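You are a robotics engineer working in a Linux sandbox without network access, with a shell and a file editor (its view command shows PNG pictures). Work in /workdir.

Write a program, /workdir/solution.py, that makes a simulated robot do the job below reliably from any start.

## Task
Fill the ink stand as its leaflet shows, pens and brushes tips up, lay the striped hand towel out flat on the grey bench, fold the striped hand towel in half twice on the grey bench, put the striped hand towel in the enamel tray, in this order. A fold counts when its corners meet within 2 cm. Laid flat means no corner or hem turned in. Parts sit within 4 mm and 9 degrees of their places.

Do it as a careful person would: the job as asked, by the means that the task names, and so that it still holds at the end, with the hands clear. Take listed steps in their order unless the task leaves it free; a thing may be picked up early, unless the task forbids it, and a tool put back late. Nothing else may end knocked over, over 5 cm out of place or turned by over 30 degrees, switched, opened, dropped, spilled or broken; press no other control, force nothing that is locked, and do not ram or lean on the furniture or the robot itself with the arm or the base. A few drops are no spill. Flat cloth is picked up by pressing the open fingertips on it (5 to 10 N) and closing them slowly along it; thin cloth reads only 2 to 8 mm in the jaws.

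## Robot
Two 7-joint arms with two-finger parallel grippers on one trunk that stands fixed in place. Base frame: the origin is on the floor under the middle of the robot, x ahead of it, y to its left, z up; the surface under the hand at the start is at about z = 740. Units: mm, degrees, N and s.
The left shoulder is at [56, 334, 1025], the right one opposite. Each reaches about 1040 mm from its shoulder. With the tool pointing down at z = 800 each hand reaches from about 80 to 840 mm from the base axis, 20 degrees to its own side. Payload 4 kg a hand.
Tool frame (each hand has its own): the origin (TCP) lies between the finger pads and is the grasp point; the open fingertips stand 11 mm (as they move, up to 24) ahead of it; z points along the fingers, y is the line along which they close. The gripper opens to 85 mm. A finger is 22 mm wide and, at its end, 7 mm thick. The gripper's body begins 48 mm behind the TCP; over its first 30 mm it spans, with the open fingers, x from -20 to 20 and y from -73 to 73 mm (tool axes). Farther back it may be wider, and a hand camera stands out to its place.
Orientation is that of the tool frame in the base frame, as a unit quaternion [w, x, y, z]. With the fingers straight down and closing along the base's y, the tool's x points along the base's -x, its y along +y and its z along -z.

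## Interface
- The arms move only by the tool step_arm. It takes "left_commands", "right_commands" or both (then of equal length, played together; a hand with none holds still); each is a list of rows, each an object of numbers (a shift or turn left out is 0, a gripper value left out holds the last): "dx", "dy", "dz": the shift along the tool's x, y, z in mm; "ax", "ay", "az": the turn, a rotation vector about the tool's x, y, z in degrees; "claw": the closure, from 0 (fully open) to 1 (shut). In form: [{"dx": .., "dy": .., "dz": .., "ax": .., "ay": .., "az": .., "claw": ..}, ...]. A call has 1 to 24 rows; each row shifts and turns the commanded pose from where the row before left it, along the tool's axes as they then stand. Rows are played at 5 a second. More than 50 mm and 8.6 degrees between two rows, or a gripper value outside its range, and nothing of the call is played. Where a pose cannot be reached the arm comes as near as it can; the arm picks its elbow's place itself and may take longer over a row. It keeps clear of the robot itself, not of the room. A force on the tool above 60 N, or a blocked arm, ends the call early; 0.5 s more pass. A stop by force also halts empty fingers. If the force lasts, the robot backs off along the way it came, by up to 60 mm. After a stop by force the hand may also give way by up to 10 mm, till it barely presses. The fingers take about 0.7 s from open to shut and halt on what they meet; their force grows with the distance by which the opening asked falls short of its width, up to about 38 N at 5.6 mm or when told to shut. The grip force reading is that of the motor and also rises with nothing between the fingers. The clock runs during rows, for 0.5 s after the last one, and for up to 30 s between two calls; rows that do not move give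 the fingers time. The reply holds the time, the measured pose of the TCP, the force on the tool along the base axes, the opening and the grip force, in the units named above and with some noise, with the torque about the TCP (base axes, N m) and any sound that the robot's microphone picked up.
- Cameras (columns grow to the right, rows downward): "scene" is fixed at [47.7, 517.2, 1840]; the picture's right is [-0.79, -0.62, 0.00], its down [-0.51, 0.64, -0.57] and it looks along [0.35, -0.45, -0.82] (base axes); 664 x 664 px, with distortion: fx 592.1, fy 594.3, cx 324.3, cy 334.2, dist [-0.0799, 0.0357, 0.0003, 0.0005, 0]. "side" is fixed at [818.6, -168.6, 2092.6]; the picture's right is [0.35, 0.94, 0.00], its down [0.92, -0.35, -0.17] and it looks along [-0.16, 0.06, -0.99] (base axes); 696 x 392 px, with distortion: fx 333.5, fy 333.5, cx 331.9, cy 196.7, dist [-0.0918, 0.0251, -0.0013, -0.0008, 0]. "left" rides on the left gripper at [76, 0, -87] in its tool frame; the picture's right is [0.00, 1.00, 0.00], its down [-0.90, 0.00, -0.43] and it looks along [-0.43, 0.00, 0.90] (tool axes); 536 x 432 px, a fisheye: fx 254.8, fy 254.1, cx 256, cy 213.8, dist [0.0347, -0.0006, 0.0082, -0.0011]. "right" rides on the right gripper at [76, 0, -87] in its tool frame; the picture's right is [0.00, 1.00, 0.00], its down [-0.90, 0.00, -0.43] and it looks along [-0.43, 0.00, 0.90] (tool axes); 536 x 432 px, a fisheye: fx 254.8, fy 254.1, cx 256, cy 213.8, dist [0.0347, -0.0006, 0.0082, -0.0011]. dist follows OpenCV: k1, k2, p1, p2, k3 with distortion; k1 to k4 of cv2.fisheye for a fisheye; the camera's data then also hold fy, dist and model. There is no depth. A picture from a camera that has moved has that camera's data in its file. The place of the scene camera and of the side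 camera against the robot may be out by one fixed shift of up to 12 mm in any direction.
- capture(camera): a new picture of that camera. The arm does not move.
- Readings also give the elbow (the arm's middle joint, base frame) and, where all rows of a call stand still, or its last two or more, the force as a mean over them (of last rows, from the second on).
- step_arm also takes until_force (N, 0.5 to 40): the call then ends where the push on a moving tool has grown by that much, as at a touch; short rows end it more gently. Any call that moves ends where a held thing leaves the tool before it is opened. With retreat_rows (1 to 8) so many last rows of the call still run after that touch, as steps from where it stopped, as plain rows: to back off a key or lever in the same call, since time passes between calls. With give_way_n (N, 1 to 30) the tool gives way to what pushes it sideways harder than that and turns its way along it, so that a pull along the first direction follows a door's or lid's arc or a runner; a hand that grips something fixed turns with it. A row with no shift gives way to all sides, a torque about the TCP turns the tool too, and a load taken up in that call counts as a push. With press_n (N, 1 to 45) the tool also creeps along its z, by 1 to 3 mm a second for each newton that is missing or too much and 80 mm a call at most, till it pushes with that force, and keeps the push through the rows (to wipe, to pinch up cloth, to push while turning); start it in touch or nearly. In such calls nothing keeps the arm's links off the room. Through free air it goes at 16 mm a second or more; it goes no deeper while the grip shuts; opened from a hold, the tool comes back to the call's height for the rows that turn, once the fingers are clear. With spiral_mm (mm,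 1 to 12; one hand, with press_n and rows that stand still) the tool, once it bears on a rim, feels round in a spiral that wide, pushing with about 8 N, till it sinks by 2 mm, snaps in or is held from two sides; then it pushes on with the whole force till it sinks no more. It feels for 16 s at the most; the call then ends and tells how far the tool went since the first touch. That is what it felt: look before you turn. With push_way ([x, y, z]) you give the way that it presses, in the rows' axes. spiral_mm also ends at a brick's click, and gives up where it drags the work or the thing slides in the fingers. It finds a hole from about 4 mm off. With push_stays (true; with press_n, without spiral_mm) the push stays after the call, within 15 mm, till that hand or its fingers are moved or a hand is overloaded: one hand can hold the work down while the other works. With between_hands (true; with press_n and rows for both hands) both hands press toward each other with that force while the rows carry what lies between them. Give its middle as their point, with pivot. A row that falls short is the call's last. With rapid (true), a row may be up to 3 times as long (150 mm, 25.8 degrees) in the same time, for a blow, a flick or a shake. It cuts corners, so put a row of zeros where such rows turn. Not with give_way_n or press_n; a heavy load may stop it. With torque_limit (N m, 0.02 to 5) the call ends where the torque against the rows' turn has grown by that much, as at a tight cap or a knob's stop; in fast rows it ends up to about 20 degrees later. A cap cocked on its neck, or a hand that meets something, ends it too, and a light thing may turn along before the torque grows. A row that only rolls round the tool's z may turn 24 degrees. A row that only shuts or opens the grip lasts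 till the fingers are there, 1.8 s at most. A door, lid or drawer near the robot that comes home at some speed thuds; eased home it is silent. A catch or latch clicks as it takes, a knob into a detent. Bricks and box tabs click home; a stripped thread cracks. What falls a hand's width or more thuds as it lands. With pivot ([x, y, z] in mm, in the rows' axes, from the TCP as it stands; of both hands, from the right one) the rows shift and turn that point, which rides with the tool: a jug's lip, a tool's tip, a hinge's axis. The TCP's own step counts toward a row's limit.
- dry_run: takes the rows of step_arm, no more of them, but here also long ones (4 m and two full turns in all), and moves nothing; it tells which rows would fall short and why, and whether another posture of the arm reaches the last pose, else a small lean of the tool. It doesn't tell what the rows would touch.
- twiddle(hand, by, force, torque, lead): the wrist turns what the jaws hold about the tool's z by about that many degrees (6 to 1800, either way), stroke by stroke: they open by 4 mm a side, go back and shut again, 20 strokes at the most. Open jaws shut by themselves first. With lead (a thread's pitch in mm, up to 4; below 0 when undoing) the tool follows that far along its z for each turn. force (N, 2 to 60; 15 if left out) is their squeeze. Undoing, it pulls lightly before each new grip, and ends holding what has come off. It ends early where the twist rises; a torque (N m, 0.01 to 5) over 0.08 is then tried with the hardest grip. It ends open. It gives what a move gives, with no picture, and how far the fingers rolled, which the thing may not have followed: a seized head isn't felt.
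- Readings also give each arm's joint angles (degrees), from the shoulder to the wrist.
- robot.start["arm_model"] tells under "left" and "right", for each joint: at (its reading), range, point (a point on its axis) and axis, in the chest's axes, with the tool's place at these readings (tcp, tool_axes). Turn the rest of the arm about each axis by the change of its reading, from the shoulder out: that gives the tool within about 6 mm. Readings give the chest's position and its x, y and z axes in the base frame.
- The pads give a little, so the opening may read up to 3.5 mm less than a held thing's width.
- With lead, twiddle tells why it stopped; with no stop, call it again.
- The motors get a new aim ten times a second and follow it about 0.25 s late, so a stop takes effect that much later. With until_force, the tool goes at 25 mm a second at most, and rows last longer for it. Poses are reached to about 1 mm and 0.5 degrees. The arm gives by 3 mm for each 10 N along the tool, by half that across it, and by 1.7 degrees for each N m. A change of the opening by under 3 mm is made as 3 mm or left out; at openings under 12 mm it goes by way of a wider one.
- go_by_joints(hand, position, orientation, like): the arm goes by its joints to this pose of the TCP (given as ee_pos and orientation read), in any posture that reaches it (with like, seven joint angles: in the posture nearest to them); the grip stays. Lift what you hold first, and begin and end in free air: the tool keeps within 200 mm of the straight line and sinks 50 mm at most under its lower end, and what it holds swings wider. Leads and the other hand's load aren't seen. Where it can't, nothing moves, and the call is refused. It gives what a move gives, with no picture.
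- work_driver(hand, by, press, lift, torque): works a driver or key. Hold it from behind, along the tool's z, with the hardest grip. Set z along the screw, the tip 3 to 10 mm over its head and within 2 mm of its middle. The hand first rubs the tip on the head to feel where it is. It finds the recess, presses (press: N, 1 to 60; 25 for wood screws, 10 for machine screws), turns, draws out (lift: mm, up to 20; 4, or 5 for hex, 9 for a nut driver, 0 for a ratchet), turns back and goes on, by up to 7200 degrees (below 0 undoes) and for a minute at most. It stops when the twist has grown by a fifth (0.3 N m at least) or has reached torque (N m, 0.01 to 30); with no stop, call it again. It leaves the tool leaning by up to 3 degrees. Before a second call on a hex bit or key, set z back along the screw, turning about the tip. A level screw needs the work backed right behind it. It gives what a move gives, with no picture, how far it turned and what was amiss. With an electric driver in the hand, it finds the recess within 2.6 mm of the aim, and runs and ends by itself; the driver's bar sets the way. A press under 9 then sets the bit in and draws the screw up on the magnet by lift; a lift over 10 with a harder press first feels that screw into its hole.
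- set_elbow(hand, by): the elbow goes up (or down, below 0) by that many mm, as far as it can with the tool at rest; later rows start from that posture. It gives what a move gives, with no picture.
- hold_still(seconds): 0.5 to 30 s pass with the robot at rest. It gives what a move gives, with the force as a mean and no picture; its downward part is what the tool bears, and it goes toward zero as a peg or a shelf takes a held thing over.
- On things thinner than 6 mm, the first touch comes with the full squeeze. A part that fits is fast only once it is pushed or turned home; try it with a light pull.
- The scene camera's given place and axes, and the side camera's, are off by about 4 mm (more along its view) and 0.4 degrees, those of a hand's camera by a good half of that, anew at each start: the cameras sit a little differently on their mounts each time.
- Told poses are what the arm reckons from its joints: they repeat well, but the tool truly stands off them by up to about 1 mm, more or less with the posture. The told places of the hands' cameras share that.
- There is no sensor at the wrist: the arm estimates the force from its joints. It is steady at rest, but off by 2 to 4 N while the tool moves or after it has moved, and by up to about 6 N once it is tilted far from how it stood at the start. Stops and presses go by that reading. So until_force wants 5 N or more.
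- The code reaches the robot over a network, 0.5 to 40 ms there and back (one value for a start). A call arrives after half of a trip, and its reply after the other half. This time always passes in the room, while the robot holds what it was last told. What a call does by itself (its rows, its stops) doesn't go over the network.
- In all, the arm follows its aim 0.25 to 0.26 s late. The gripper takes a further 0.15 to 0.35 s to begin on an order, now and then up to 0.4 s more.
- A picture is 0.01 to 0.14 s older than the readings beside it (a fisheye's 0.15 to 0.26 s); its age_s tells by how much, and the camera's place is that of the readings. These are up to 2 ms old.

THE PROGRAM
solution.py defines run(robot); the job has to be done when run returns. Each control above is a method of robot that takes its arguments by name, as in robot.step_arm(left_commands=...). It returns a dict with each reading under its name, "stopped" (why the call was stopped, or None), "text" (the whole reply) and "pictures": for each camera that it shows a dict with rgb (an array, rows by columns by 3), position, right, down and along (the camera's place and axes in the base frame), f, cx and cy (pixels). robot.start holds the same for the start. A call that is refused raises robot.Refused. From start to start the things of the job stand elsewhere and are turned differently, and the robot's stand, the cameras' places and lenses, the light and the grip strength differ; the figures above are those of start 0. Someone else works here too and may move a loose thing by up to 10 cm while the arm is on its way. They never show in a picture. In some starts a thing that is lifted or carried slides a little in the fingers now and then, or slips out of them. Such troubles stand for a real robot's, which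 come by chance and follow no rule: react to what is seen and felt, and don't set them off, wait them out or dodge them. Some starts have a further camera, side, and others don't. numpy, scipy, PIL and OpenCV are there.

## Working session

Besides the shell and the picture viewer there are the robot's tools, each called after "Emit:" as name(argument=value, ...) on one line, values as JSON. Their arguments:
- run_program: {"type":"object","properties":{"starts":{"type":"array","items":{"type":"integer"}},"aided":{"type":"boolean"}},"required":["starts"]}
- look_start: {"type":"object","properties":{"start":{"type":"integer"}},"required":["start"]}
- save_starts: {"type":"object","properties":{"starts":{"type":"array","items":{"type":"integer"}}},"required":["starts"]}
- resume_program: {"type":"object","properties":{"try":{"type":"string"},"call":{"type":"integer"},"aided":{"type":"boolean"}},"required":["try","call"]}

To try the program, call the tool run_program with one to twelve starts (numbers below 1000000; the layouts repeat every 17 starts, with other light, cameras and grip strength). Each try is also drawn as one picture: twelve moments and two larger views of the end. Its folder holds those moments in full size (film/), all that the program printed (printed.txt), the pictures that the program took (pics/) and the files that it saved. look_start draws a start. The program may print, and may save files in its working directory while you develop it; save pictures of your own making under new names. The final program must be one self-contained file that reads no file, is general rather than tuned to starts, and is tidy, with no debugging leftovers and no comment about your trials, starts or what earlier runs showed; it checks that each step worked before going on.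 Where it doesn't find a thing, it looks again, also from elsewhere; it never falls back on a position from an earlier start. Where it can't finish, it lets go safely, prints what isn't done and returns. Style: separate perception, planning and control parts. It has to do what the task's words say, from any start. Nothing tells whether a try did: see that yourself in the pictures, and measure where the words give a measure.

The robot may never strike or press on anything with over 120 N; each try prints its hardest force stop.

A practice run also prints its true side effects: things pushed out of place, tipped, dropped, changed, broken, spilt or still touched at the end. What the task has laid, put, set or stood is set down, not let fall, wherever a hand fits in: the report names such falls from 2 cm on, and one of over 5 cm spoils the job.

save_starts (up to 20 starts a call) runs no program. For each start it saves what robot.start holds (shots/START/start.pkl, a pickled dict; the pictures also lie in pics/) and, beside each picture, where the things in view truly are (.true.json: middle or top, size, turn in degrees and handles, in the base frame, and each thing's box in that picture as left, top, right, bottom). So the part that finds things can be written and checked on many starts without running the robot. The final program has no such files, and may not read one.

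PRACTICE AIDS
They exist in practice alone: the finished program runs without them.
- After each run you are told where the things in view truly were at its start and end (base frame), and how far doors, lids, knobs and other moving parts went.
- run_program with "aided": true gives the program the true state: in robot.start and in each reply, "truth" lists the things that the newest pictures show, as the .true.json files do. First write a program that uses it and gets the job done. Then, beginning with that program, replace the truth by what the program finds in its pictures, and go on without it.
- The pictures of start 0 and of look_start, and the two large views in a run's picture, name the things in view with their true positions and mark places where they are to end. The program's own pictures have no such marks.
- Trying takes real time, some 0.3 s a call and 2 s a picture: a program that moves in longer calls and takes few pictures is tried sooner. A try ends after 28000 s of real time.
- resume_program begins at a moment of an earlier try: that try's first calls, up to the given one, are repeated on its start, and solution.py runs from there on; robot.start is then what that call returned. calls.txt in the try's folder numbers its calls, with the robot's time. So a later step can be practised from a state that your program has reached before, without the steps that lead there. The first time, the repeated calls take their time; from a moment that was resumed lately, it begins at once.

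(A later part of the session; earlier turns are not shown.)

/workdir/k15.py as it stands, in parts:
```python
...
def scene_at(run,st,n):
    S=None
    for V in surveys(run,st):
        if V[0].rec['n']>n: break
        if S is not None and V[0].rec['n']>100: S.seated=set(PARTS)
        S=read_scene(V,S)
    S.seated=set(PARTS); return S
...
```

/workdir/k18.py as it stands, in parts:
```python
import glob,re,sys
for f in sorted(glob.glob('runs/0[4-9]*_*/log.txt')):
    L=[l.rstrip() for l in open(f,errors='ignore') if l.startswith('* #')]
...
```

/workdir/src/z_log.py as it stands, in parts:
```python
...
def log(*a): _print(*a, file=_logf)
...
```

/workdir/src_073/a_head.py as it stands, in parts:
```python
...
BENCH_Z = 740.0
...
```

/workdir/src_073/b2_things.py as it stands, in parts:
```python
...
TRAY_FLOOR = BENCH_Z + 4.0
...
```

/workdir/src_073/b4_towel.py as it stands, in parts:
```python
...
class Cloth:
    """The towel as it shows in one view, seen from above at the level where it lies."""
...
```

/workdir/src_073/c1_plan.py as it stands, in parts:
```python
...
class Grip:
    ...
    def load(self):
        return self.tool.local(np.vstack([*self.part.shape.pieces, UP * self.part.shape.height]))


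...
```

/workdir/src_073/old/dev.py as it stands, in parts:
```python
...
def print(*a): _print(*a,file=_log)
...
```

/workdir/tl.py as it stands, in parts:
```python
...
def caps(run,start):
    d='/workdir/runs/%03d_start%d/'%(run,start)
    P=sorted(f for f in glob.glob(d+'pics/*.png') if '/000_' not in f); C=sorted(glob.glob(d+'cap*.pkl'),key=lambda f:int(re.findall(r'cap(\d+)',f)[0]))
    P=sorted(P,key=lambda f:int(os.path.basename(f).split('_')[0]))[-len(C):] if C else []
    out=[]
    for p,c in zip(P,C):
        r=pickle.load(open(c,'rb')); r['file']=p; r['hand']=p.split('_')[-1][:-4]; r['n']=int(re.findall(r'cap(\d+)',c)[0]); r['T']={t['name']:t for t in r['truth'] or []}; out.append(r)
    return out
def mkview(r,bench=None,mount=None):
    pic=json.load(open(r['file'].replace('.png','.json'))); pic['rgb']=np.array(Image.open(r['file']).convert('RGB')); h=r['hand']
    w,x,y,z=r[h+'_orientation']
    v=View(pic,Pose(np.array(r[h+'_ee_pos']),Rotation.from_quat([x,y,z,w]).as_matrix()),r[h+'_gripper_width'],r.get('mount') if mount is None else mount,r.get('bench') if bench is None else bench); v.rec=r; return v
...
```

```bash
cd /workdir; for r in 058 062; do echo "=== $r"; grep -A22 '^def crease_holds' $(ls -d runs/${r}_* | head -1)/solution.py | grep -v '"""' | head -22; grep -n 'middle_crease(half\|RIDGE_OPENING.* =' $(ls -d runs/${r}_* | head -1)/solution.py; done; for d in runs/058_* runs/062_*; do awk -v d=$d '/fold seen area 0.[45]/{f=1} /fold laid/{if(f&&n){print d, "   ", substr($0,1,110)}; if(n) f=0; n=0} f&&/fold plan/{print d, substr($0,1,45)} f&&/took/{n=1; print d, "   ", substr($0,1,120)} /inspect/{f=0}' $d/log.txt; done | sed 's/runs.//' | cut -c1-150
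```

```text
=== 058
def crease_holds(crease, span, layered, relief):
    opening = HEM_OPENING + 6.0 * layered
    body = hand_points(opening)
    body = body[body[:, 2] < 0.0]

    def hold_at(hand, tilt):
        hold = Hold(hand, None, opening, np.zeros(2), hand == "left", None, tilt, layered)
        hold.tool = hold.pose(crease, 0.0, span / 2, 5.0 + 0.1 * abs(tilt))
        return hold

    def merit(holds):
        room = min(relief.clearance(hold.tool, body) if reachable(hold.hand, hold.tool) else -500.0 for hold in holds)
        return min(room, hands_apart(*(hold.tool for hold in holds)) - 18.0, 8.0) - 0.05 * sum(abs(hold.tilt) for hold in holds)

    return max(([hold_at("left", left), hold_at("right", right)] for left in (0.0, 7.0, 14.0, 21.0) for right in (0.0, 7.0, -7.0, -14.0)), key=merit)


def trailing_pose(frame, x, height, lean=0.0):
    axes = frame.axes @ turn([0.0, lean, 0.0]) @ tool_axes(180.0)
    return Pose(frame.place([x, 0.0, height]) - axes[:, 2] * FINGER_REACH, axes)

1559:RIDGE_OPENING, RIDGE_INSET = 80.0, 32.0
=== 062
def crease_holds(crease, span, layered, relief):

    Loose layers come up together only in a tall ridge; the thickness in the left hand's jaws tells whether they did.
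    opening = RIDGE_OPENING if layered else HEM_OPENING
    body = hand_points(opening)
    body = body[body[:, 2] < 0.0]

    def hold_at(hand, tilt):
        hold = Hold(hand, None, opening, np.zeros(2), hand == "left", None, tilt, layered)
        hold.tool = hold.pose(crease, 0.0, span / 2, 5.0 + 0.1 * abs(tilt))
        if layered and hand == "left":
            hold.thickness = (3.0, 8.9)
        return hold

    def merit(holds):
        room = min(relief.clearance(hold.tool, body) if reachable(hold.hand, hold.tool) else -500.0 for hold in holds)
        return min(room, hands_apart(*(hold.tool for hold in holds)) - 18.0, 8.0) - 0.05 * sum(abs(hold.tilt) for hold in holds)

    return max(([hold_at("left", left), hold_at("right", right)] for left in (0.0, 7.0, 14.0, 21.0) for right in (0.0, 7.0, -7.0, -14.0)), key=merit)


1567:RIDGE_OPENING, RIDGE_INSET = 78.0, 32.0
058_start12 * #105 t213 fold plan [0.0, 7.0] 40.0 [ 376. 
058_start12     * #111 t234 took {'left': (2.4, None), 'right': (3.2, None)} l->c3:113 r->c3:198 | open 0.45 top 27 z [4 2 1 3]
058_start12     * #114 t244 fold laid 40.0 meet [  3  29 143 118 119 142] x [ 27 -37 -28  28] | open 0.31 top 44 z [  4 -22 -3
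058_start15 * #101 t202 fold plan [0.0, 7.0] 40.0 [434.  
058_start15     * #107 t216 took {'left': (30.1, None), 'right': (31.9, None)} l->c1:120 r->c1:204 | open 0.48 top 17 z [2 1 1 7]
058_start15     * #117 t234 took {'left': (26.0, None), 'right': (25.7, None)} l->c1:113 r->c3:202 | open 0.47 top 24 z [2 1 1 6]
058_start15     * #120 t244 fold laid 40.0 meet [229 236   2  10 238 227] x [20 21 34 32] | open 0.47 top 24 z [2 1 1 6]
058_start29 * #85 t175 fold plan [0.0, 7.0] 40.0 [ 384. -
058_start29     * #91 t197 took {'left': (3.2, None), 'right': (4.8, None)} l->c1:111 r->c3:198 | open 0.46 top 22 z [5 1 1 2]
058_start29     * #94 t207 fold laid 40.0 meet [9 3 5 6 5 6] x [26 26 26 32] | open 0.25 top 30 z [8 4 3 1]
058_start32 * #200 t412 fold plan [0.0, 7.0] 40.0 [430.  
058_start32     * #206 t432 took {'left': (2.8, None), 'right': (2.5, None)} l->c1:110 r->c1:190 | open 0.46 top 26 z [ 1 11  6  3]
058_start32     * #209 t442 fold laid 40.0 meet [ 25  10 169 176 164 181] x [-31  27  23 -12] | open 0.35 top 35 z [-57  11   
058_start46 * #105 t233 fold plan [0.0, 7.0] 40.0 [ 382. 
058_start46     * #111 t253 took {'left': (2.4, None), 'right': (4.1, None)} l->c2:111 r->c3:198 | open 0.45 top 25 z [4 1 1 2]
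058_start46     * #114 t264 fold laid 40.0 meet [  5   5 128 130 129 129] x [ 24 -38 -37  27] | open 0.3 top 37 z [  5 -15 -20
058_start62 * #158 t333 fold plan [0.0, 7.0] 40.0 [ 336. 
058_start62     * #164 t359 took {'left': (5.9, None), 'right': (3.6, None)} l->c2:101 r->c0:197 | open 0.45 top 24 z [4 7 2 1]
058_start62     * #167 t369 fold laid 40.0 meet [ 3 14  5 19 18  7] x [24 28 36 21] | open 0.26 top 27 z [2 1 7 2]
058_start63 * #166 t337 fold plan [0.0, 7.0] 40.0 [ 384. 
058_start63     * #172 t356 took {'left': (5.2, None), 'right': (3.1, None)} l->c3:109 r->c3:200 | open 0.47 top 26 z [6 4 3 5]
058_start63     * #175 t367 fold laid 40.0 meet [7 5 3 5 7 7] x [27 24 24 25] | open 0.24 top 31 z [1 2 7 8]
058_start66 * #125 t237 fold plan [0.0, 7.0] 40.0 [436.  
058_start66     * #133 t261 took {'left': (2.5, None), 'right': (3.2, None)} l->c3:111 r->c3:196 | open 0.46 top 25 z [2 1 1 2]
058_start66     * #136 t272 fold laid 40.0 meet [  6  60 125 175 169 131] x [ 23 -17 -48  27] | open 0.32 top 31 z [  1 -37  -
062_start12 * #105 t212 fold plan [0.0, 7.0] 40.0 [ 360.7
062_start12     * #113 t241 took {'left': (5.2, None), 'right': (3.6, None)} l->c2:96 r->c0:185 | open 0.38 top 37 z [3 1 1 2]
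062_start12     * #115 t250 fold laid 40.0 meet [ 9 22 16  3  8 21] x [19  6 27 27] | open 0.25 top 38 z [6 1 3 1]
062_start151 * #87 t185 fold plan [0.0, 7.0] 40.0 [418.7 -
062_start151     * #95 t210 took {'left': (4.4, None), 'right': (4.8, None)} l->c1:95 r->c3:189 | open 0.4 top 42 z [2 1 1 2]
062_start151     * #97 t220 fold laid 40.0 meet [ 5 40  3 39 43  2] x [29 27 -8 26] | open 0.26 top 41 z [1 3 1 5]
062_start29 * #105 t225 fold plan [0.0, 7.0] 40.0 [ 368.7
062_start29     * #113 t252 took {'left': (3.8, None), 'right': (3.2, None)} l->c0:92 r->c3:187 | open 0.39 top 38 z [4 1 1 3]
062_start29     * #115 t261 fold laid 40.0 meet [20 26 23  2 18 26] x [29  8 32 31] | open 0.27 top 38 z [9 1 2 1]
062_start45 * #166 t362 fold plan [0.0, 7.0] 40.0 [ 318.7
062_start45     * #172 t384 took {'left': (4.9, None), 'right': (5.3, None)} l->c1:92 r->c1:184 | open 0.4 top 40 z [3 6 5 4]
062_start45     * #174 t393 fold laid 40.0 meet [39 10 34  3 43  7] x [-6 23 30 27] | open 0.26 top 39 z [6 7 1 2]
062_start62 * #212 t472 fold plan [0.0, 7.0] 40.0 [ 320.7
062_start63 * #104 t216 fold plan [0.0, 7.0] 40.0 [ 368.7
062_start63     * #110 t242 took {'left': (6.3, None), 'right': (3.1, None)} l->c3:94 r->c3:191 | open 0.38 top 40 z [7 3 1 3]
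062_start63     * #112 t252 fold laid 40.0 meet [10  3  3  4  5  7] x [22 21 24 26] | open 0.23 top 39 z [9 6 4 1]
062_start79 * #100 t203 fold plan [0.0, 7.0] 40.0 [ 320.7
062_start79     * #108 t231 took {'left': (5.1, None), 'right': (4.8, None)} l->c1:93 r->c3:190 | open 0.4 top 41 z [6 1 1 2]
062_start79     * #110 t240 fold laid 40.0 meet [ 7 22  2 17 23  5] x [30 30  8 25] | open 0.25 top 40 z [1 3 1 5]
062_start80 * #90 t190 fold plan [0.0, 7.0] 40.0 [ 370.7 
062_start80     * #96 t214 took {'left': (5.5, None), 'right': (5.5, None)} l->c3:95 r->c3:191 | open 0.38 top 41 z [4 2 1 3]
062_start80     * #98 t223 fold laid 40.0 meet [10  3  5 13  6 12] x [23 20 18 31] | open 0.23 top 38 z [8 7 6 1]
062_start83 * #121 t248 fold plan [0.0, 7.0] 40.0 [418.7 
062_start83     * #129 t274 took {'left': (4.7, None), 'right': (5.1, None)} l->c3:95 r->c1:188 | open 0.38 top 41 z [5 3 5 6]
062_start83     * #131 t283 fold laid 40.0 meet [ 3  8 19 21 21 21] x [28 14 12 29] | open 0.25 top 41 z [1 1 9 4]
062_start97 * #105 t221 fold plan [0.0, 7.0] 40.0 [ 364.7
062_start97     * #113 t249 took {'left': (5.6, None), 'right': (2.8, None)} l->c3:95 r->c3:185 | open 0.39 top 37 z [10  1  1  3]
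062_start97     * #115 t258 fold laid 40.0 meet [12  4  7  4  9  8] x [23 23 25 28] | open 0.23 top 36 z [11  4  2  1]
```

```bash
cd /workdir; ls runs/075_start151/pics runs/075_start151/film | head -40; grep -v '^\*' runs/075_start151/log.txt | sed -n '12,40p' | cut -c1-200
```

```text
runs/075_start151/film:
00_194s.png
01_205s.png
02_205s.png
03_216s.png
04_216s.png
05_231s.png
06_231s.png
07_246s.png
08_246s.png
09_259s.png
10_259s.png
11_269s.png

runs/075_start151/pics:
121_left.json
121_left.png
124_right.json
124_right.png
128_right.json
128_right.png
131_right.json
131_right.png
155_right.json
155_right.png
  #15 t216 R 6 [494.1 -37.1 843.5] w78.0 g0 F [-1.2  0.9 -0.9]  
  #16 t219 R 2 [494.  -37.2 769.1] w78.0 g0 F [-1.7  2.   0.4] {'until_force': 10.0} 
  #17 t221 R 7 [493.  -36.7 754.8] w80.0 g4 F [-2.1 -0.3  9.2] {'press_n': 9.0} 
  #18 t231 R 12 [495.1 -36.6 765.9] w5.3 g3 F [-0.6  0.5  9.9] {'press_n': 9.0} 
  #19 t232 R 1 [492.7 -36.9 771.7] w4.8 g3 F [-0.2  1.8 -0.8]  
  #20 t233 R 3 [494.4 -36.1 805.4] w4.8 g3 F [-0.3  1.7 -0.3]  
  #21 t237 L 13 [346.1 -34.1 844.4] w70.4 g0 F [-0.6 -0.8 -1.6]  
  #22 t240 L 2 [345.8 -34.3 769.5] w70.4 g0 F [-0.1 -0.3  3. ] {'until_force': 10.0} 
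  #23 t242 L 7 [347.1 -34.3 760. ] w70.4 g0 F [-0.8 -0.6  3.5] {'press_n': 9.0} 
  #24 t246 L 11 [347.6 -36.6 767.4] w4.4 g26 F [-0.6 -0.5  8.8] {'press_n': 9.0} 
  #25 t248 L 1 [346.8 -35.5 774.2] w3.9 g26 F [-0.7  0.9  1.4]  
  #26 t253 L 24 [269.7  38.7 900.9] w3.9 g26 F [2.5 1.6 1.1]  
  #26 t253 R 24 [ 279.8 -106.4  902.8] w4.8 g2 F [-0.6  2.8  0. ]  
  #27 t254 L 1 [267.3  38.4 900.7] w3.9 g26 F [1.1 0.9 1.1]  
  #27 t254 R 1 [ 268.1 -107.4  902.4] w4.8 g2 F [-0.6  2.6 -0.3]  
  #28 t258 L 17 [433.3  38.4 775.1] w3.9 g26 F [-0.3  0.9  1.9]  
  #28 t258 R 17 [ 433.6 -107.6  776. ] w4.8 g3 F [-1.4  3.9 -1.2]  
  #29 t259 L 2 [433.4  38.4 775. ] w22.1 g0 F [-0.1  0.9  2. ]  
  #29 t259 R 2 [ 433.8 -107.9  776.4] w22.1 g0 F [-0.9  4.1 -0.9]  
  #30 t261 L 7 [465.9  37.8 853.8] w22.1 g0 F [-0.7  0.6  0.1]  
  #30 t261 R 7 [ 466.4 -107.9  855.2] w21.6 g0 F [-1.3  2.8 -1.9]  
  #31 t264 L 13 [ 379.9  491.3 1078.7] w22.1 g0 F [-2.  -0.9  1.6]  
  #32 t268 R 15 [316.8 -34.7 990. ] w85.1 g0 F [ 0.3  0.6 -0.7]  
  #34 cap right look_down<look_down wall 231
```

View /workdir/runs/075_start151/film.png

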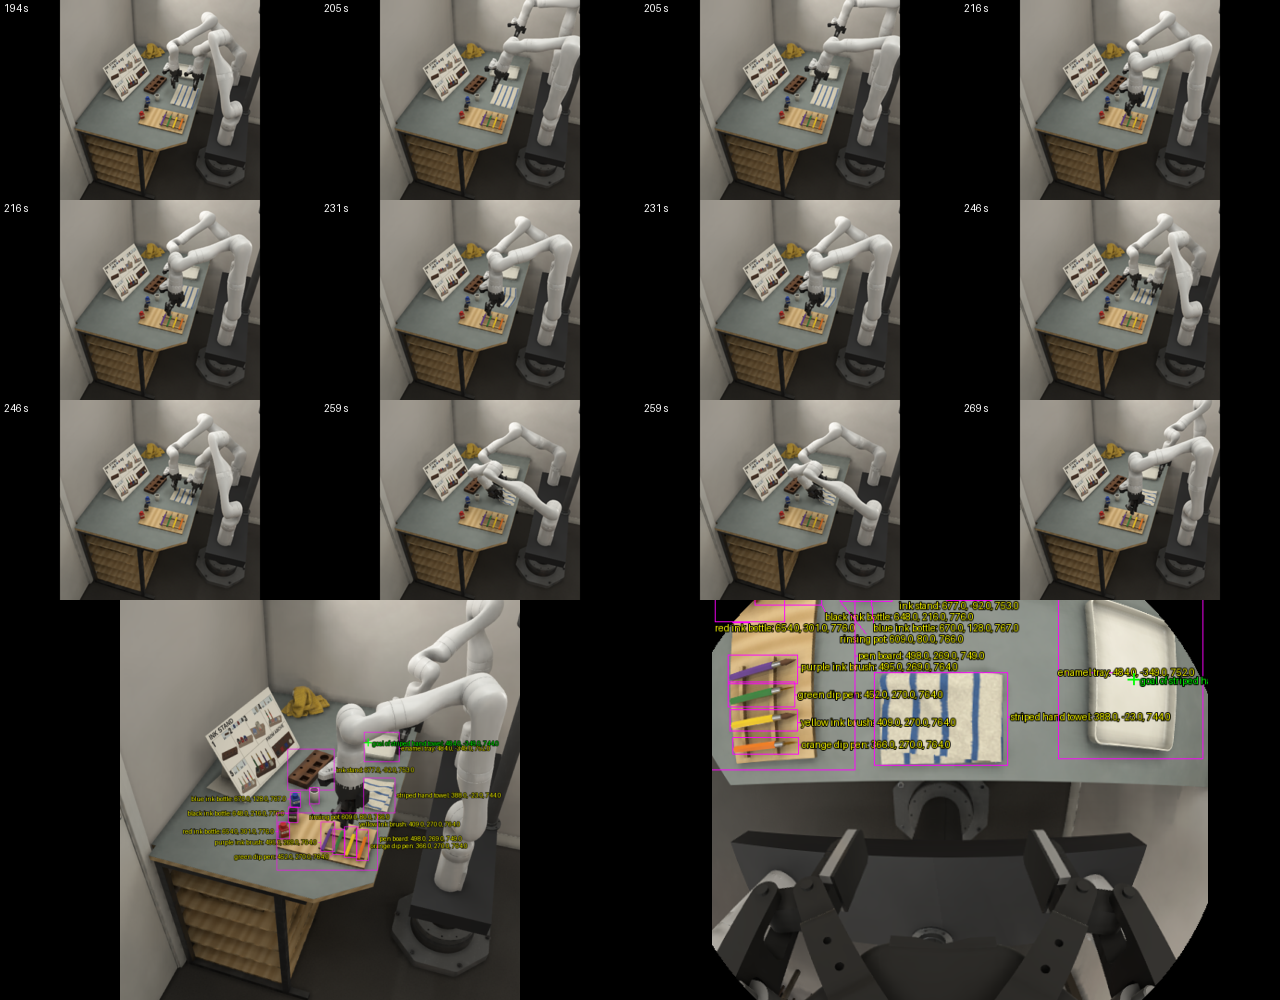

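```bash
cd /workdir; python3 - <<'E'
import cv2,glob,re,numpy as np
fs=['runs/075_start151/i034.jpg','runs/062_start12/i121.jpg','runs/062_start151/i103.jpg','runs/062_start29/i121.jpg','runs/062_start63/i118.jpg','runs/062_start79/i116.jpg','runs/062_start80/i104.jpg','runs/062_start83/i137.jpg','runs/062_start97/i121.jpg','runs/073_start12/i136.jpg','runs/073_start63/i128.jpg','runs/073_start79/i166.jpg']
ims=[]
for f in fs:
    im=cv2.imread(f); H,W=im.shape[:2]; c=im[H//2-90:H//2+90,W//2-115:W//2+115]; c=cv2.resize(c,None,fx=1.8,fy=1.8,interpolation=cv2.INTER_CUBIC); cv2.putText(c,f[5:-4],(3,14),0,0.5,(255,255,255),1); ims.append(c)
cv2.imwrite('v/pk.png',np.vstack([np.hstack(ims[i:i+4]) for i in (0,4,8)]))
E
```

```text
(no output)
```

View /workdir/v/pk.png

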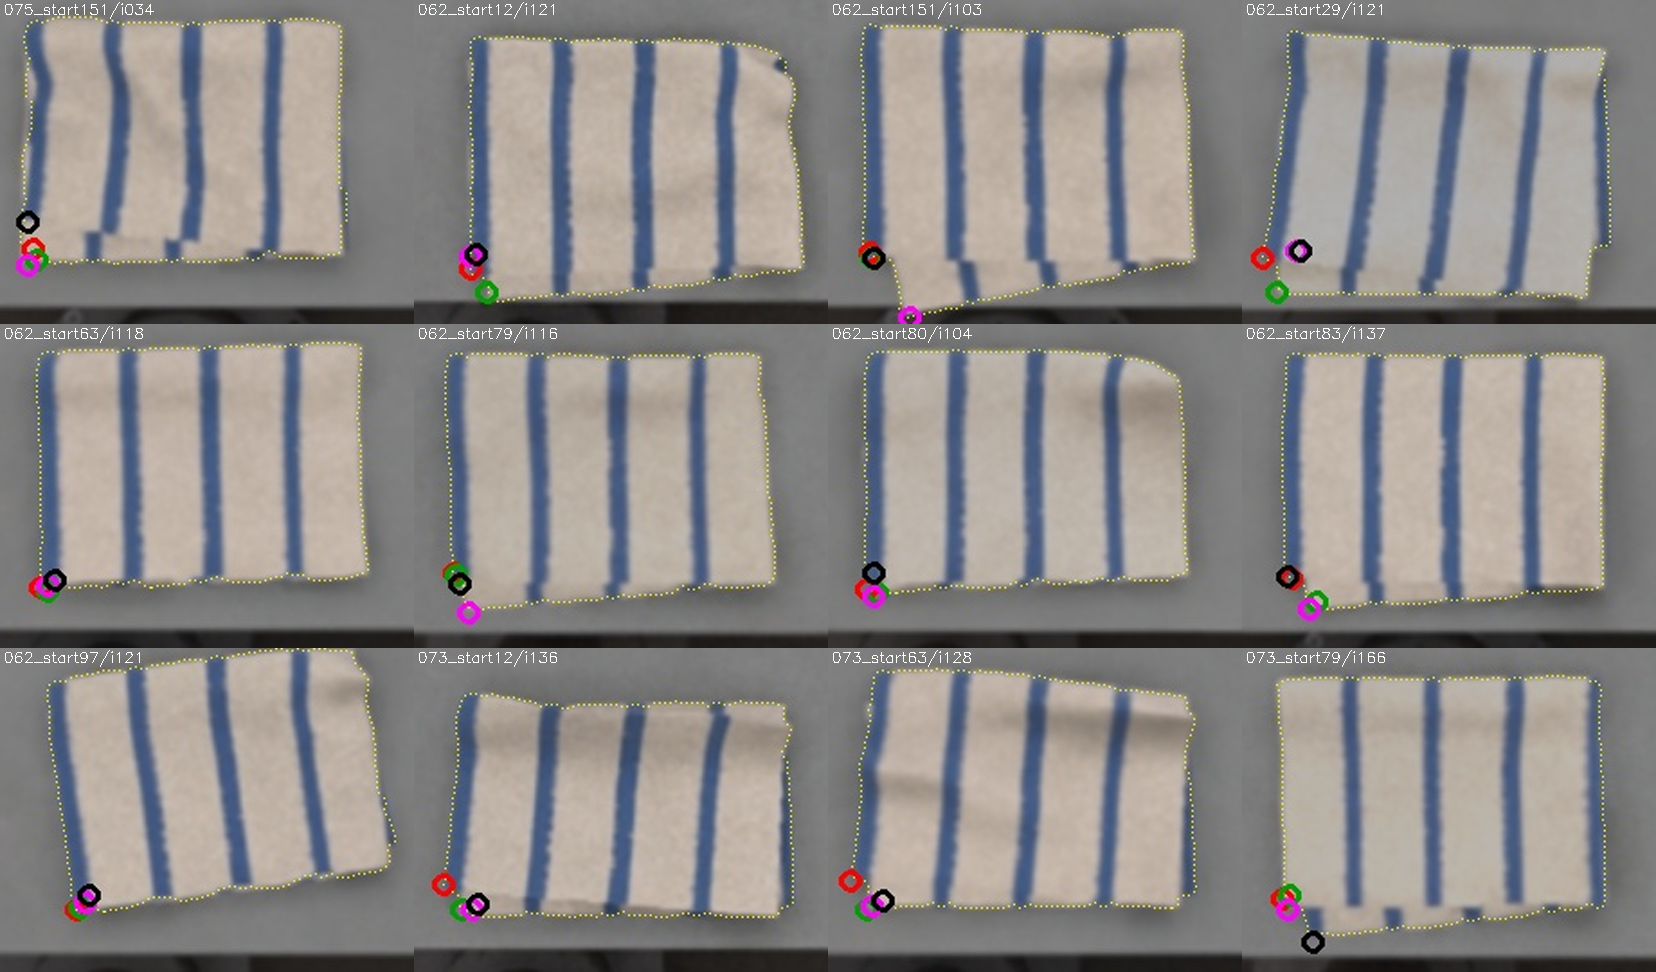

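```bash
cd /workdir; python3 - <<'E'
import cv2,glob,re,numpy as np
fs=['runs/073_start151/i131.jpg','runs/058_start29/i117.jpg','runs/058_start62/i190.jpg','runs/062_start63/i135.jpg','runs/062_start80/i121.jpg','runs/062_start97/i151.jpg']
ims=[]
for f in fs:
    im=cv2.imread(f); H,W=im.shape[:2]; c=im[H//2-130:H//2+130,W//2-125:W//2+125]; c=cv2.resize(c,None,fx=1.8,fy=1.8,interpolation=cv2.INTER_CUBIC); cv2.putText(c,f[5:-4],(3,14),0,0.5,(255,255,255),1); ims.append(c)
cv2.imwrite('v/pk.png',np.vstack([np.hstack(ims[i:i+3]) for i in (0,3)]))
E
cat src/b1_view.py | sed -n '1,202p' | grep -n 'def \|^class ' ; cat k24.py | head -30; grep -n 'middle_crease(half' runs/062_start12/solution.py runs/073_start12/solution.py; grep -n -B1 -A3 'def middle_crease' runs/062_start12/solution.py; grep -n 'crease' runs/062_start12/solution.py | sed -n '1,40p' | grep -i 'half\|level_frame'
```

```text
5:def box_points(low, high, steps=2):
10:def gripper_parts(opening):
22:def disc(radius):
27:def grown(mask, radius):
31:def shrunk(mask, radius):
35:def closed(mask, radius):
39:def opened(mask, radius):
43:def blobs(mask, least=1):
50:def hull_of(mask):
57:class View:
64:    def __init__(self, picture, tool, opening, mount_error=None, bench_tone=None):
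76:    def corrected(self, mount_error):
80:    def project(self, points, camera=None):
87:    def rays(self, pixels):
96:    def on_level(self, pixels, z):
102:    def sample(image, pixels):
108:    def sees(self, pixels):
111:    def _unobstructed(self, opening):
119:    def _relative_tones(self, bench_tone):
135:        def terms(u, v):
151:class Plan:
154:    def __init__(self, views, low, high, z, cell):
170:    def around(cls, views, middle, reach, z, cell):
174:    def cells(self, xy):
178:    def points(self, cells):
181:    def values(self, image, xy):
184:    def area(self, mask):
187:    def inside(self, outline):
192:    def near(self, point, radius):
195:    def rectangle(self, mask):
import glob,re,sys,pickle,os,numpy as np
np.set_printoptions(precision=1,suppress=True,linewidth=200)
def C(d,n):
    p=d+'/cap%03d.pkl'%n
    if not os.path.exists(p): return None
    t=[t for t in pickle.load(open(p,'rb'))['truth'] or [] if t['name'].startswith('striped')]
    return np.array(t[0]['own_corners'],float) if t else None
rows=[]
for f in sorted(glob.glob((sys.argv[1] if len(sys.argv)>1 else 'runs/0[5-9]*_*')+'/log.txt')):
    d=os.path.dirname(f); op=None
    for l in open(f,errors='ignore'):
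        m=re.match(r'\* #(\d+) t\d+ open \[\s*([-\d.]+)\s+([-\d.]+)\s*\] ([-\d.]+) (.*?) ([-\d.]+) diag',l)
        if m: op=m
        if 'fold seen' in l and op:
            a=C(d,int(op.group(1))); b=C(d,int(re.search(r'#(\d+)',l).group(1))); yaw=float(op.group(4)); sh=float(op.group(6)); mid=np.array([float(op.group(2)),float(op.group(3))]); op=None
            if a is None or b is None: continue
            R=np.array([[np.cos(np.radians(yaw)),np.sin(np.radians(yaw))],[-np.sin(np.radians(yaw)),np.cos(np.radians(yaw))]])
            q=(a[:,:2]-mid)@R.T
            idx={(int(np.sign(p[0])),int(np.sign(p[1]))):i for i,p in enumerate(q)}
            if len(idx)<4: continue
            FL,FR,NL,NR=[idx[k] for k in ((1,1),(1,-1),(-1,1),(-1,-1))]
            s=(q[FL]+q[FR]-q[NL]-q[NR]); h=(q[FL]+q[NL]-q[FR]-q[NR])
            stripe=np.degrees(np.arctan2(s[1],s[0])); hem=-np.degrees(np.arctan2(h[0],h[1]))
            near=(q[NL]+q[NR])[1]/2; far=(q[FL]+q[FR])[1]/2
            oL=b[NR]-b[NL]; oR=b[FR]-b[FL]
            ok=max(np.abs(oL[:2]).max(),np.abs(oR[:2]).max())<25
            print(d[5:].ljust(13),'stripe %5.1f hem %5.1f seen shear %5.1f | mid off near %4.1f far %4.1f | top-bottom left'%(stripe,hem,sh,near,far),oL,'right',oR,'' if ok else 'BAD')
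            if ok and int(d[5:8])>=int(sys.argv[2] if len(sys.argv)>2 else 0): rows.append([stripe,hem,sh,near,far,*oL[:2],*oR[:2]])
r=np.array(rows); print(len(r),r.mean(0),r.std(0))
for name,y in (('lat',(r[:,6]+r[:,8])/2),('long diff',(r[:,5]-r[:,7])/2),('long',(r[:,5]+r[:,7])/2)):
runs/073_start12/solution.py:2724:        crease, span = middle_crease(half.frame, (1.0, -2.2), 0.8), half.depth - 2 * HEM_OFFSET
2704:        crease, span = level_frame(flat.point, BENCH_Z, flat.yaw + 90.0), TOWEL_WIDTH - 2 * HEM_OFFSET
2705:        half = self.fold(crease, crease_holds(crease, span, False, solid), span, TOWEL_LENGTH / 2, 63.0)
2708:        crease, span = level_frame(half.frame.place([1.0, 0.0, 0.0]), BENCH_Z, half.frame.yaw + 90.0), half.depth - 2 * HEM_OFFSET
```

View /workdir/v/pk.png

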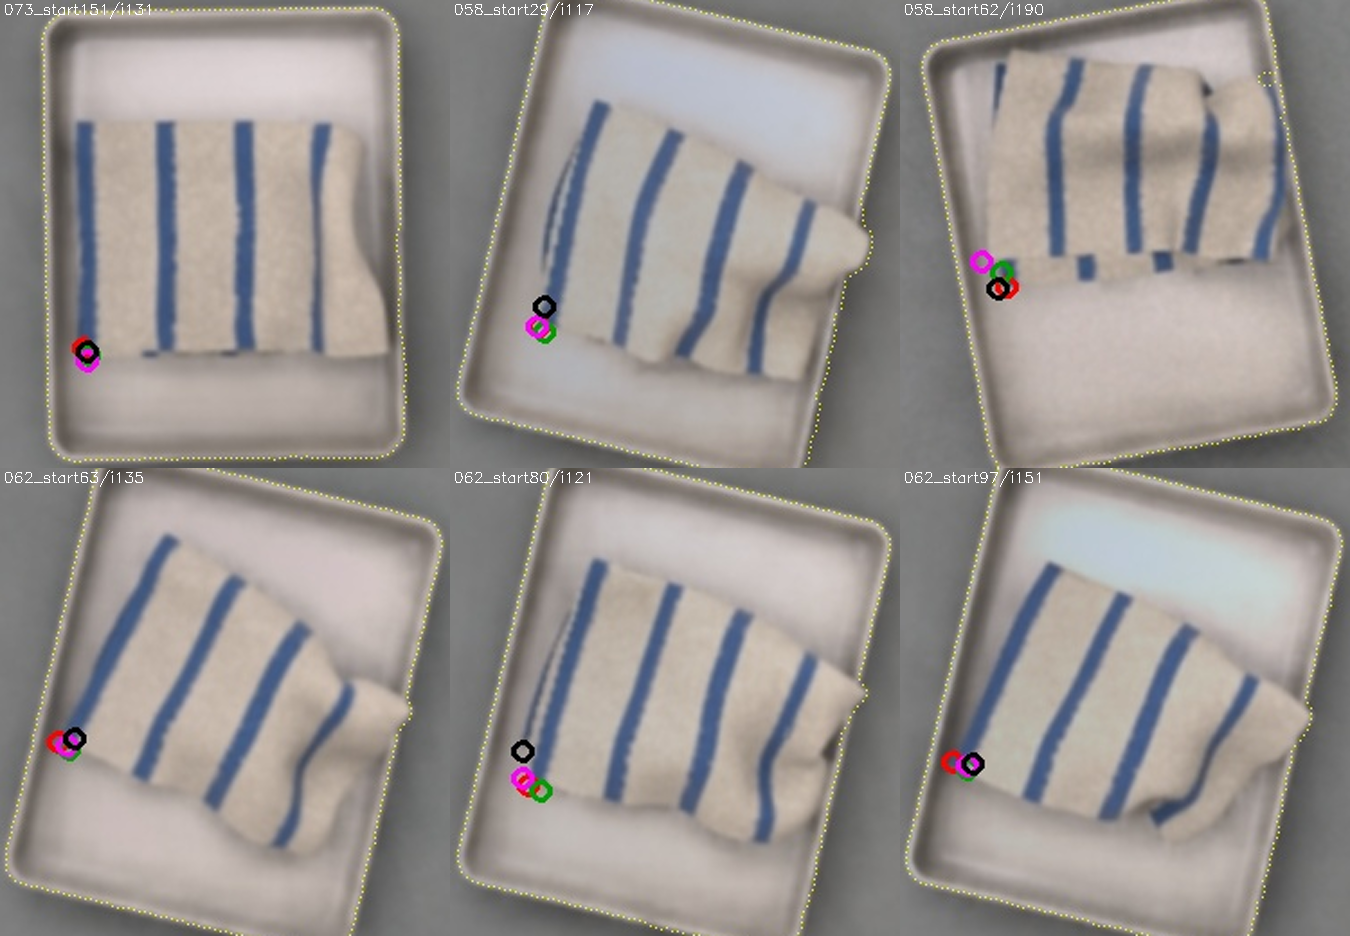

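```bash
cd /workdir; cat k25.py | head -40; sed -n 57,75p src/b1_view.py; sed -n 151,202p src/b1_view.py; sed -n 1,60p src/b3_scene.py
```

```text
import os; os.chdir('/tmp'); exec(open('/workdir/solution.py').read())
for pk,tr in (((263,-143,0),(422.4,-460.8,-13.2)),((263,-100,2),(358,-409.5,10.5)),((387,-31,3),(486,-346,0.6))):
    p=Folded(level_frame(pk[:2],BENCH_Z,pk[2]),182,136,.9); h=packet_hold(p); print(h.tool.point,facing_and_lean('right',h.tool.axes),h.shift,reachable('right',h.tool))
    r=tray_route(h,level_frame(tr[:2],BENCH_Z,tr[2]))
    for q in r: print('  ',tip_of(q),facing_and_lean('right',q.axes),reachable('right',q,180.))
    print(r[-1].axes[:,1])
class View:
    """A hand camera's picture, with its colours taken relative to the bench.

    `tones` holds for each pixel the log brightness, log red/green and log blue/green, all
    zero on the bench, so they do not depend on the light or on the camera's colour cast.
    """

    def __init__(self, picture, tool, opening, mount_error=None, bench_tone=None):
        self.tool = tool
        self.focal = np.array([picture["f"], picture["fy"]], float)
        self.centre = np.array([picture["cx"], picture["cy"]], float)
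        self.dist = np.array(picture["dist"], float)
        axes = np.array([picture["right"], picture["down"], picture["along"]], float).T
        self.told = Pose(np.array(picture["position"], float), axes)
        self.camera = self.corrected(np.zeros(6) if mount_error is None else mount_error)
        self.rgb = np.asarray(picture["rgb"])
        self.valid = self._unobstructed(opening)
        self.tones, self.bench_tone = self._relative_tones(bench_tone)

class Plan:
    """Views redrawn as seen from above at one level; each cell comes from the nearest camera."""

    def __init__(self, views, low, high, z, cell):
        self.low, self.cell, self.z = np.array(low, float), cell, z
        rows, columns = np.indices(np.ceil((np.array(high) - self.low) / cell).astype(int))
        self.xy = np.stack([rows, columns], -1) * cell + self.low
        points = np.concatenate([self.xy, np.full(rows.shape + (1,), z)], -1)
        self.tones = np.zeros(rows.shape + (3,), np.float32)
        self.slant = np.full(rows.shape, np.inf)
        for view in views:
            pixels = view.project(points)
            slant = np.linalg.norm(self.xy - view.camera.point[:2], axis=-1) / (view.camera.point[2] - z)
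            better = view.sees(pixels) & (slant < self.slant)
            self.tones[better] = view.sample(view.tones, pixels)[better]
            self.slant[better] = slant[better]
        self.seen = np.isfinite(self.slant)

    @classmethod
    def around(cls, views, middle, reach, z, cell):
        middle = np.asarray(middle, float)[:2]
        return cls(views, middle - reach, middle + reach, z, cell)

    def cells(self, xy):
        """Points as (column, row), the order that OpenCV uses."""
        return ((np.asarray(xy, float)[..., :2] - self.low) / self.cell)[..., ::-1]

    def points(self, cells):
        return np.asarray(cells, float)[..., ::-1] * self.cell + self.low

    def values(self, image, xy):
        return View.sample(image.astype(np.float32), self.cells(xy))

    def area(self, mask):
        return float(mask.sum()) * self.cell ** 2

    def inside(self, outline):
        mask = np.zeros(self.seen.shape, np.uint8)
        cv2.fillPoly(mask, [np.int32(np.round(self.cells(outline)))], 1)
        return mask > 0

    def near(self, point, radius):
        return np.linalg.norm(self.xy - np.asarray(point, float)[:2], axis=-1) < radius

    def rectangle(self, mask):
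        """Middle, heading of the long side, length and width of the least rectangle around a mask."""
        middle, (first, second), angle = cv2.minAreaRect(self.xy[mask].astype(np.float32))
        if first < second:
            first, second, angle = second, first, angle + 90.0
        return np.array(middle), wrap(angle, 180.0), first + self.cell, second + self.cell


@dataclass
class Scene:
    """What is known of the bench: from a survey, and from closer looks since."""
    plan: Plan
    bench: np.ndarray
    bare: np.ndarray
    front: float
    leaflet: Pose
    behind: np.ndarray
    stand: Pose
    board: Pose
    board_size: np.ndarray
    tray: Pose
    towel: np.ndarray = None
    spots: dict = field(default_factory=dict)
    seated: set = field(default_factory=set)

    def resample(self, mask, plan):
        return self.plan.values(mask, plan.xy) > 0.5

    def furniture(self, plan, tray=True):
        """Mask in another plan of all that cannot be the towel on the bench."""
        mask = ~self.resample(self.bench & ~self.behind, plan)
        if self.board is not None:
            mask |= plan.inside(footprint(self.board, self.board_size + 4.0)) & ~coloured(plan, "stripe") & (plan.tones[..., 2] < -0.15)
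        if tray and self.tray is not None:
            mask |= plan.inside(footprint(self.tray, TRAY_SIZE + 14.0))
        return mask

    def floor_under(self, xy):
        for frame, size, z in ((self.stand, STAND_SIZE, STAND_TOP), (self.board, self.board_size, BOARD_TOP), (self.tray, TRAY_SIZE, TRAY_FLOOR)):
            if frame is not None and (np.abs(frame.local(at(xy, 0.0))[:2]) < size / 2).all():
                return z
        return BENCH_Z

    def towel_middle(self):
        return None if self.towel is None else self.plan.xy[self.towel].mean(0)

    def towel_seen(self, cloth):
        """Where the towel lay before, the bench is bare now."""
        if self.towel is not None:
            self.bare |= grown(self.towel, 8) & self.bench
        mask = cloth.plan.values(cloth.mask, self.plan.xy) > 0.5
        self.towel = mask if mask.any() else None

    def towel_moved(self, place):
        """Till it is seen again, the towel is taken to lie about a place."""
        if self.towel is not None:
            self.bare |= grown(self.towel, 8) & self.bench
        self.towel = self.plan.inside(footprint(place, (200.0, 260.0)))

    def seat_of(self, part, turned=0.0):
        return level_frame(self.stand.place(at(part.seat, 0.0)), SEAT_Z, self.stand.yaw + turned)


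SURVEY_LOW, SURVEY_HIGH = (150.0, -860.0), (1000.0, 580.0)


def find_bench(plan, before):
    """The mask of the bench's top and the x of its front edge, which things may hide in part."""
```

```bash
cd /workdir; grep -l 'Cloth(' k*.py; sed -n 1,30p $(grep -l 'Cloth(' k*.py | tail -1); ls runs/062_start12/pics | head -4; ls runs/062_start12/cap* | head -3; sed -n 1,5p runs/062_start12/calls.txt
```

```text
k10.py
k15.py
k21.py
from k15 import *
import glob,re
for run,sts in ((46,(17,19,24,26)),(49,(51,53,54,55,56,57,59,60,65,80)),(58,(11,12,15,28,29,32,45,46,49,62,63,66))):
  for st in sts:
    C=[r for r in caps(run,st) if r['tag'].startswith('trails_open')]
    if not C: continue
    S=scene_at(run,st,C[0]['n']); out=[]
    for r in C:
        v=mkview(r); h='left' if v.camera.point[1]>(r['left_ee_pos'][1]+r['right_ee_pos'][1])/2 else 'right'
        w,x,y,z=r[h+'_orientation']; tip=tip_of(Pose(np.array(r[h+'_ee_pos']),Rotation.from_quat([x,y,z,w]).as_matrix()))[:2]
        cl=Cloth(v,S,tip+[60.,-100.*SIDE[h]]); T={t['name']:t for t in r['truth']}; c=np.array(T['striped hand towel']['own_corners'])
        o=np.argsort(-np.linalg.norm(c[:,:2]-tip,axis=1)*0-c[:,0])[:2]; far=c[o][np.argsort(-SIDE[h]*c[o][:,1])][0]
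        out.append('%s%d(%d)'%(h[0],cl.trail(tip,SIDE[h]),far[0]-tip[0]))
    print(run,st,' '.join(out),flush=True)
000_left.json
000_left.png
000_right.json
000_right.png
runs/062_start12/cap004.pkl
runs/062_start12/cap006.pkl
runs/062_start12/cap010.pkl
1 5.4 s step_arm
2 10.7 s step_arm
3 11.7 s hold_still
4 11.8 s capture
5 12.8 s hold_still
```

```bash
cd /workdir; cat k15.py | head -50
```

```text
from sv import *
def scene_at(run,st,n):
    S=None
    for V in surveys(run,st):
        if V[0].rec['n']>n: break
        if S is not None and V[0].rec['n']>100: S.seated=set(PARTS)
        S=read_scene(V,S)
    S.seated=set(PARTS); return S
def cloth_at(run,st,n,S,middle=None):
    C=caps(run,st); i=[r['n'] for r in C].index(n); vs=[mkview(r) for r in C[i-1:i+1]]
    if middle is None: middle=vs[1].camera.point[:2]+[0,-20]
    cl=[Cloth(v,S,middle) for v in vs]
    corners=[seen_twice(a,b,c) for a,b in zip(cl,cl[::-1]) for c in a.corners()]; corners.sort(key=lambda c:-c.score)
    corners=[c for i,c in enumerate(corners) if all(distance(c.point,o.point)>15 for o in corners[:i])]
    return cl[-1],corners
if __name__=='__main__':
    S=scene_at(49,56,411); R=Relief(S,towel=False); P=flat_place(R,S); print(S.front,P.point,P.yaw)
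    for n in (411,438,499,508):
        cl,co=cloth_at(49,56,n,S); yaw,ag=cl.stripe_heading(); print(n,cl.area/354/256,yaw,ag,cl.at_edge,rough_frame(cl))
    fr=level_frame((254.4,-116.7),BENCH_Z,-2.4)
    for h in HANDS:
        a,b=[corner_of(e,1,SIDE[h]).inside(48.,45.) for e in (fr,P)]; print(h,a,b,sliding_poses(h,a,b,0.,R) is not None)
    im=np.uint8(np.clip((R.heights-740)*3,0,255))[:150,100:350][::-1,::-1]; cv2.imwrite('v/a.jpg',cv2.resize(im,None,fx=3,fy=3,interpolation=0))
```

```bash
cd /workdir; cat sv.py | head -40; cat > k26.py <<'E'
from k15 import *
import glob,re,types,sys
data=pickle.load(open('packets.pkl','rb')) if os.path.exists('packets.pkl') else {}
for f in sorted(glob.glob('runs/0[4-9]*_*/log.txt')):
    d=os.path.dirname(f); run,st=map(int,re.findall(r'\d+',d)[:2]); C=None
    for l in open(f,errors='ignore'):
        if 'fold seen' not in l: continue
        n=int(re.search(r'#(\d+)',l).group(1))
        if (run,st,n) in data or not os.path.exists(d+'/cap%03d.pkl'%n): continue
        try:
            C=C or caps(run,st); r=[r for r in C if r['n']==n][0]
            T={t['name']:t for t in r['truth']}; c=np.array(T['striped hand towel']['own_corners'],float)
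            v=mkview(r); mid=np.array(T['striped hand towel']['centre'][:2],float)
            S=scene_at(run,st,n) if run!=75 else None
        except Exception as e: print(d,n,'skip',repr(e)[:60]); continue
        if S is None: S=scene_at(62,151,100)
        tray='in tray' in l
        cl=Cloth(v,S,S.tray.point[:2] if tray else mid,TRAY_FLOOR+8. if tray else BENCH_Z+5.,tray=tray)
        cl.view=types.SimpleNamespace(camera=v.camera.point)
        data[run,st,n]=dict(cloth=cl,c=c,tray=S.tray if tray else None)
        print(d,n,tray,flush=True)
pickle.dump(data,open('packets.pkl','wb'))
E
time python3 k26.py 2>&1 | tail -70 | awk '{printf "%s %s %s; ", $1,$2,$3}' | sed 's/runs.//g'; ls -la packets.pkl
```

```text
# evaluate the surveys of recorded runs: python3 sv.py RUN [RUN..]
from tl import *
def surveys(run,start):
    C=[r for r in caps(run,start) if r['hand'] in HANDS]; B={}; out=[]; cur=[]
    for r in C:
        if r['tag'].startswith('survey'):
            v=mkview(r,B.get(r['hand'])); B.setdefault(r['hand'],v.bench_tone); cur.append(v)
            if len(cur)==3: yield cur; cur=[]
def truth(V):
    T={}
    for v in V: T.update(v.rec['T'])
    return T
if __name__=='__main__':
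  for run in map(int,sys.argv[1:]):
    for d in sorted(glob.glob('runs/%03d_start*'%run)):
        st=int(d.split('start')[1]); S=None; line=[]
        for k,V in enumerate(surveys(run,st)):
            if k>3: break
            try: S=read_scene(V,S)
            except Exception as e: line.append('CRASH %s'%e); continue
            T=truth(V); bad=[]
            for p in PARTS:
                t=T.get(p.name)
                if not t: bad.append(p.colour+':unseen'); continue
                if 'ink stand' in T and distance(t['centre'],T['ink stand']['centre'])<100 and t['tilt']<5 and t['centre'][2]>768: continue
                ds=[distance(s,t['centre']) for s in S.spots[p]]; ok=[i for i,x in enumerate(ds) if x<(45 if p.shape is PEN else 30)]
                if not ok: bad.append(p.colour+':MISS')
                elif ok[0]: bad.append(p.colour+':#%d'%ok[0])
            for n,x in (('stand',S.stand),('tray',S.tray),('board',S.board),('towel',S.towel),('leaflet',S.leaflet)):
                if x is None: bad.append('no '+n)
            line.append('[%d %s]'%(V[0].rec['n'],' '.join(bad)))
        print(run,st,st%17,*line,flush=True)
058_start46 105 False; 058_start46 120 False; 058_start62 158 False; 058_start62 173 False; 058_start62 190 True; 058_start63 166 False; 058_start63 181 False; 058_start63 198 True; 058_start66 125 False; 058_start66 142 False; 060_start100 101 False; 060_start12 107 False; 060_start15 100 False; 060_start29 105 False; 060_start63 109 False; 060_start66 178 False; 060_start80 103 False; 060_start83 101 False; 060_start97 130 False; 061_start100 156 False; 061_start12 107 False; 061_start134 124 False; 061_start151 102 False; 061_start29 99 False; 061_start63 112 False; 061_start80 109 False; 061_start83 124 False; 061_start97 105 False; 062_start12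 105 False; 062_start12 121 False; 062_start134 88 False; 062_start151 87 False; 062_start151 103 False; 062_start29 105 False; 062_start29 121 False; 062_start45 166 False; 062_start45 180 False; 062_start62 212 False; 062_start63 104 False; 062_start63 118 False; 062_start63 135 True; 062_start79 100 False; 062_start79 116 False; 062_start79 133 True; 062_start80 90 False; 062_start80 104 False; 062_start80 121 True; 062_start83 121 False; 062_start83 137 False; 062_start83 154 True; 062_start97 105 False; 062_start97 121 False; 062_start97 151 True; 069_start151 14 False; 069_start151 28 False; 069_start151 43 True; 073_start12 120 False; 073_start12 136 False; 073_start151 100 False; 073_start151 116 False; 073_start151 131 True; 073_start45 208 False; 073_start63 111 False; 073_start63 128 False; 073_start79 152 False; 073_start79 166 False; 073_start80 108 False; 073_start80 122 False; 075_start151 14 False; 075_start151 34 False; -rw-r--r-- 1 agent agent 1414580556 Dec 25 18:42 packets.pkl
real	2m56.730s
user	2m55.776s
sys	0m12.978s
```

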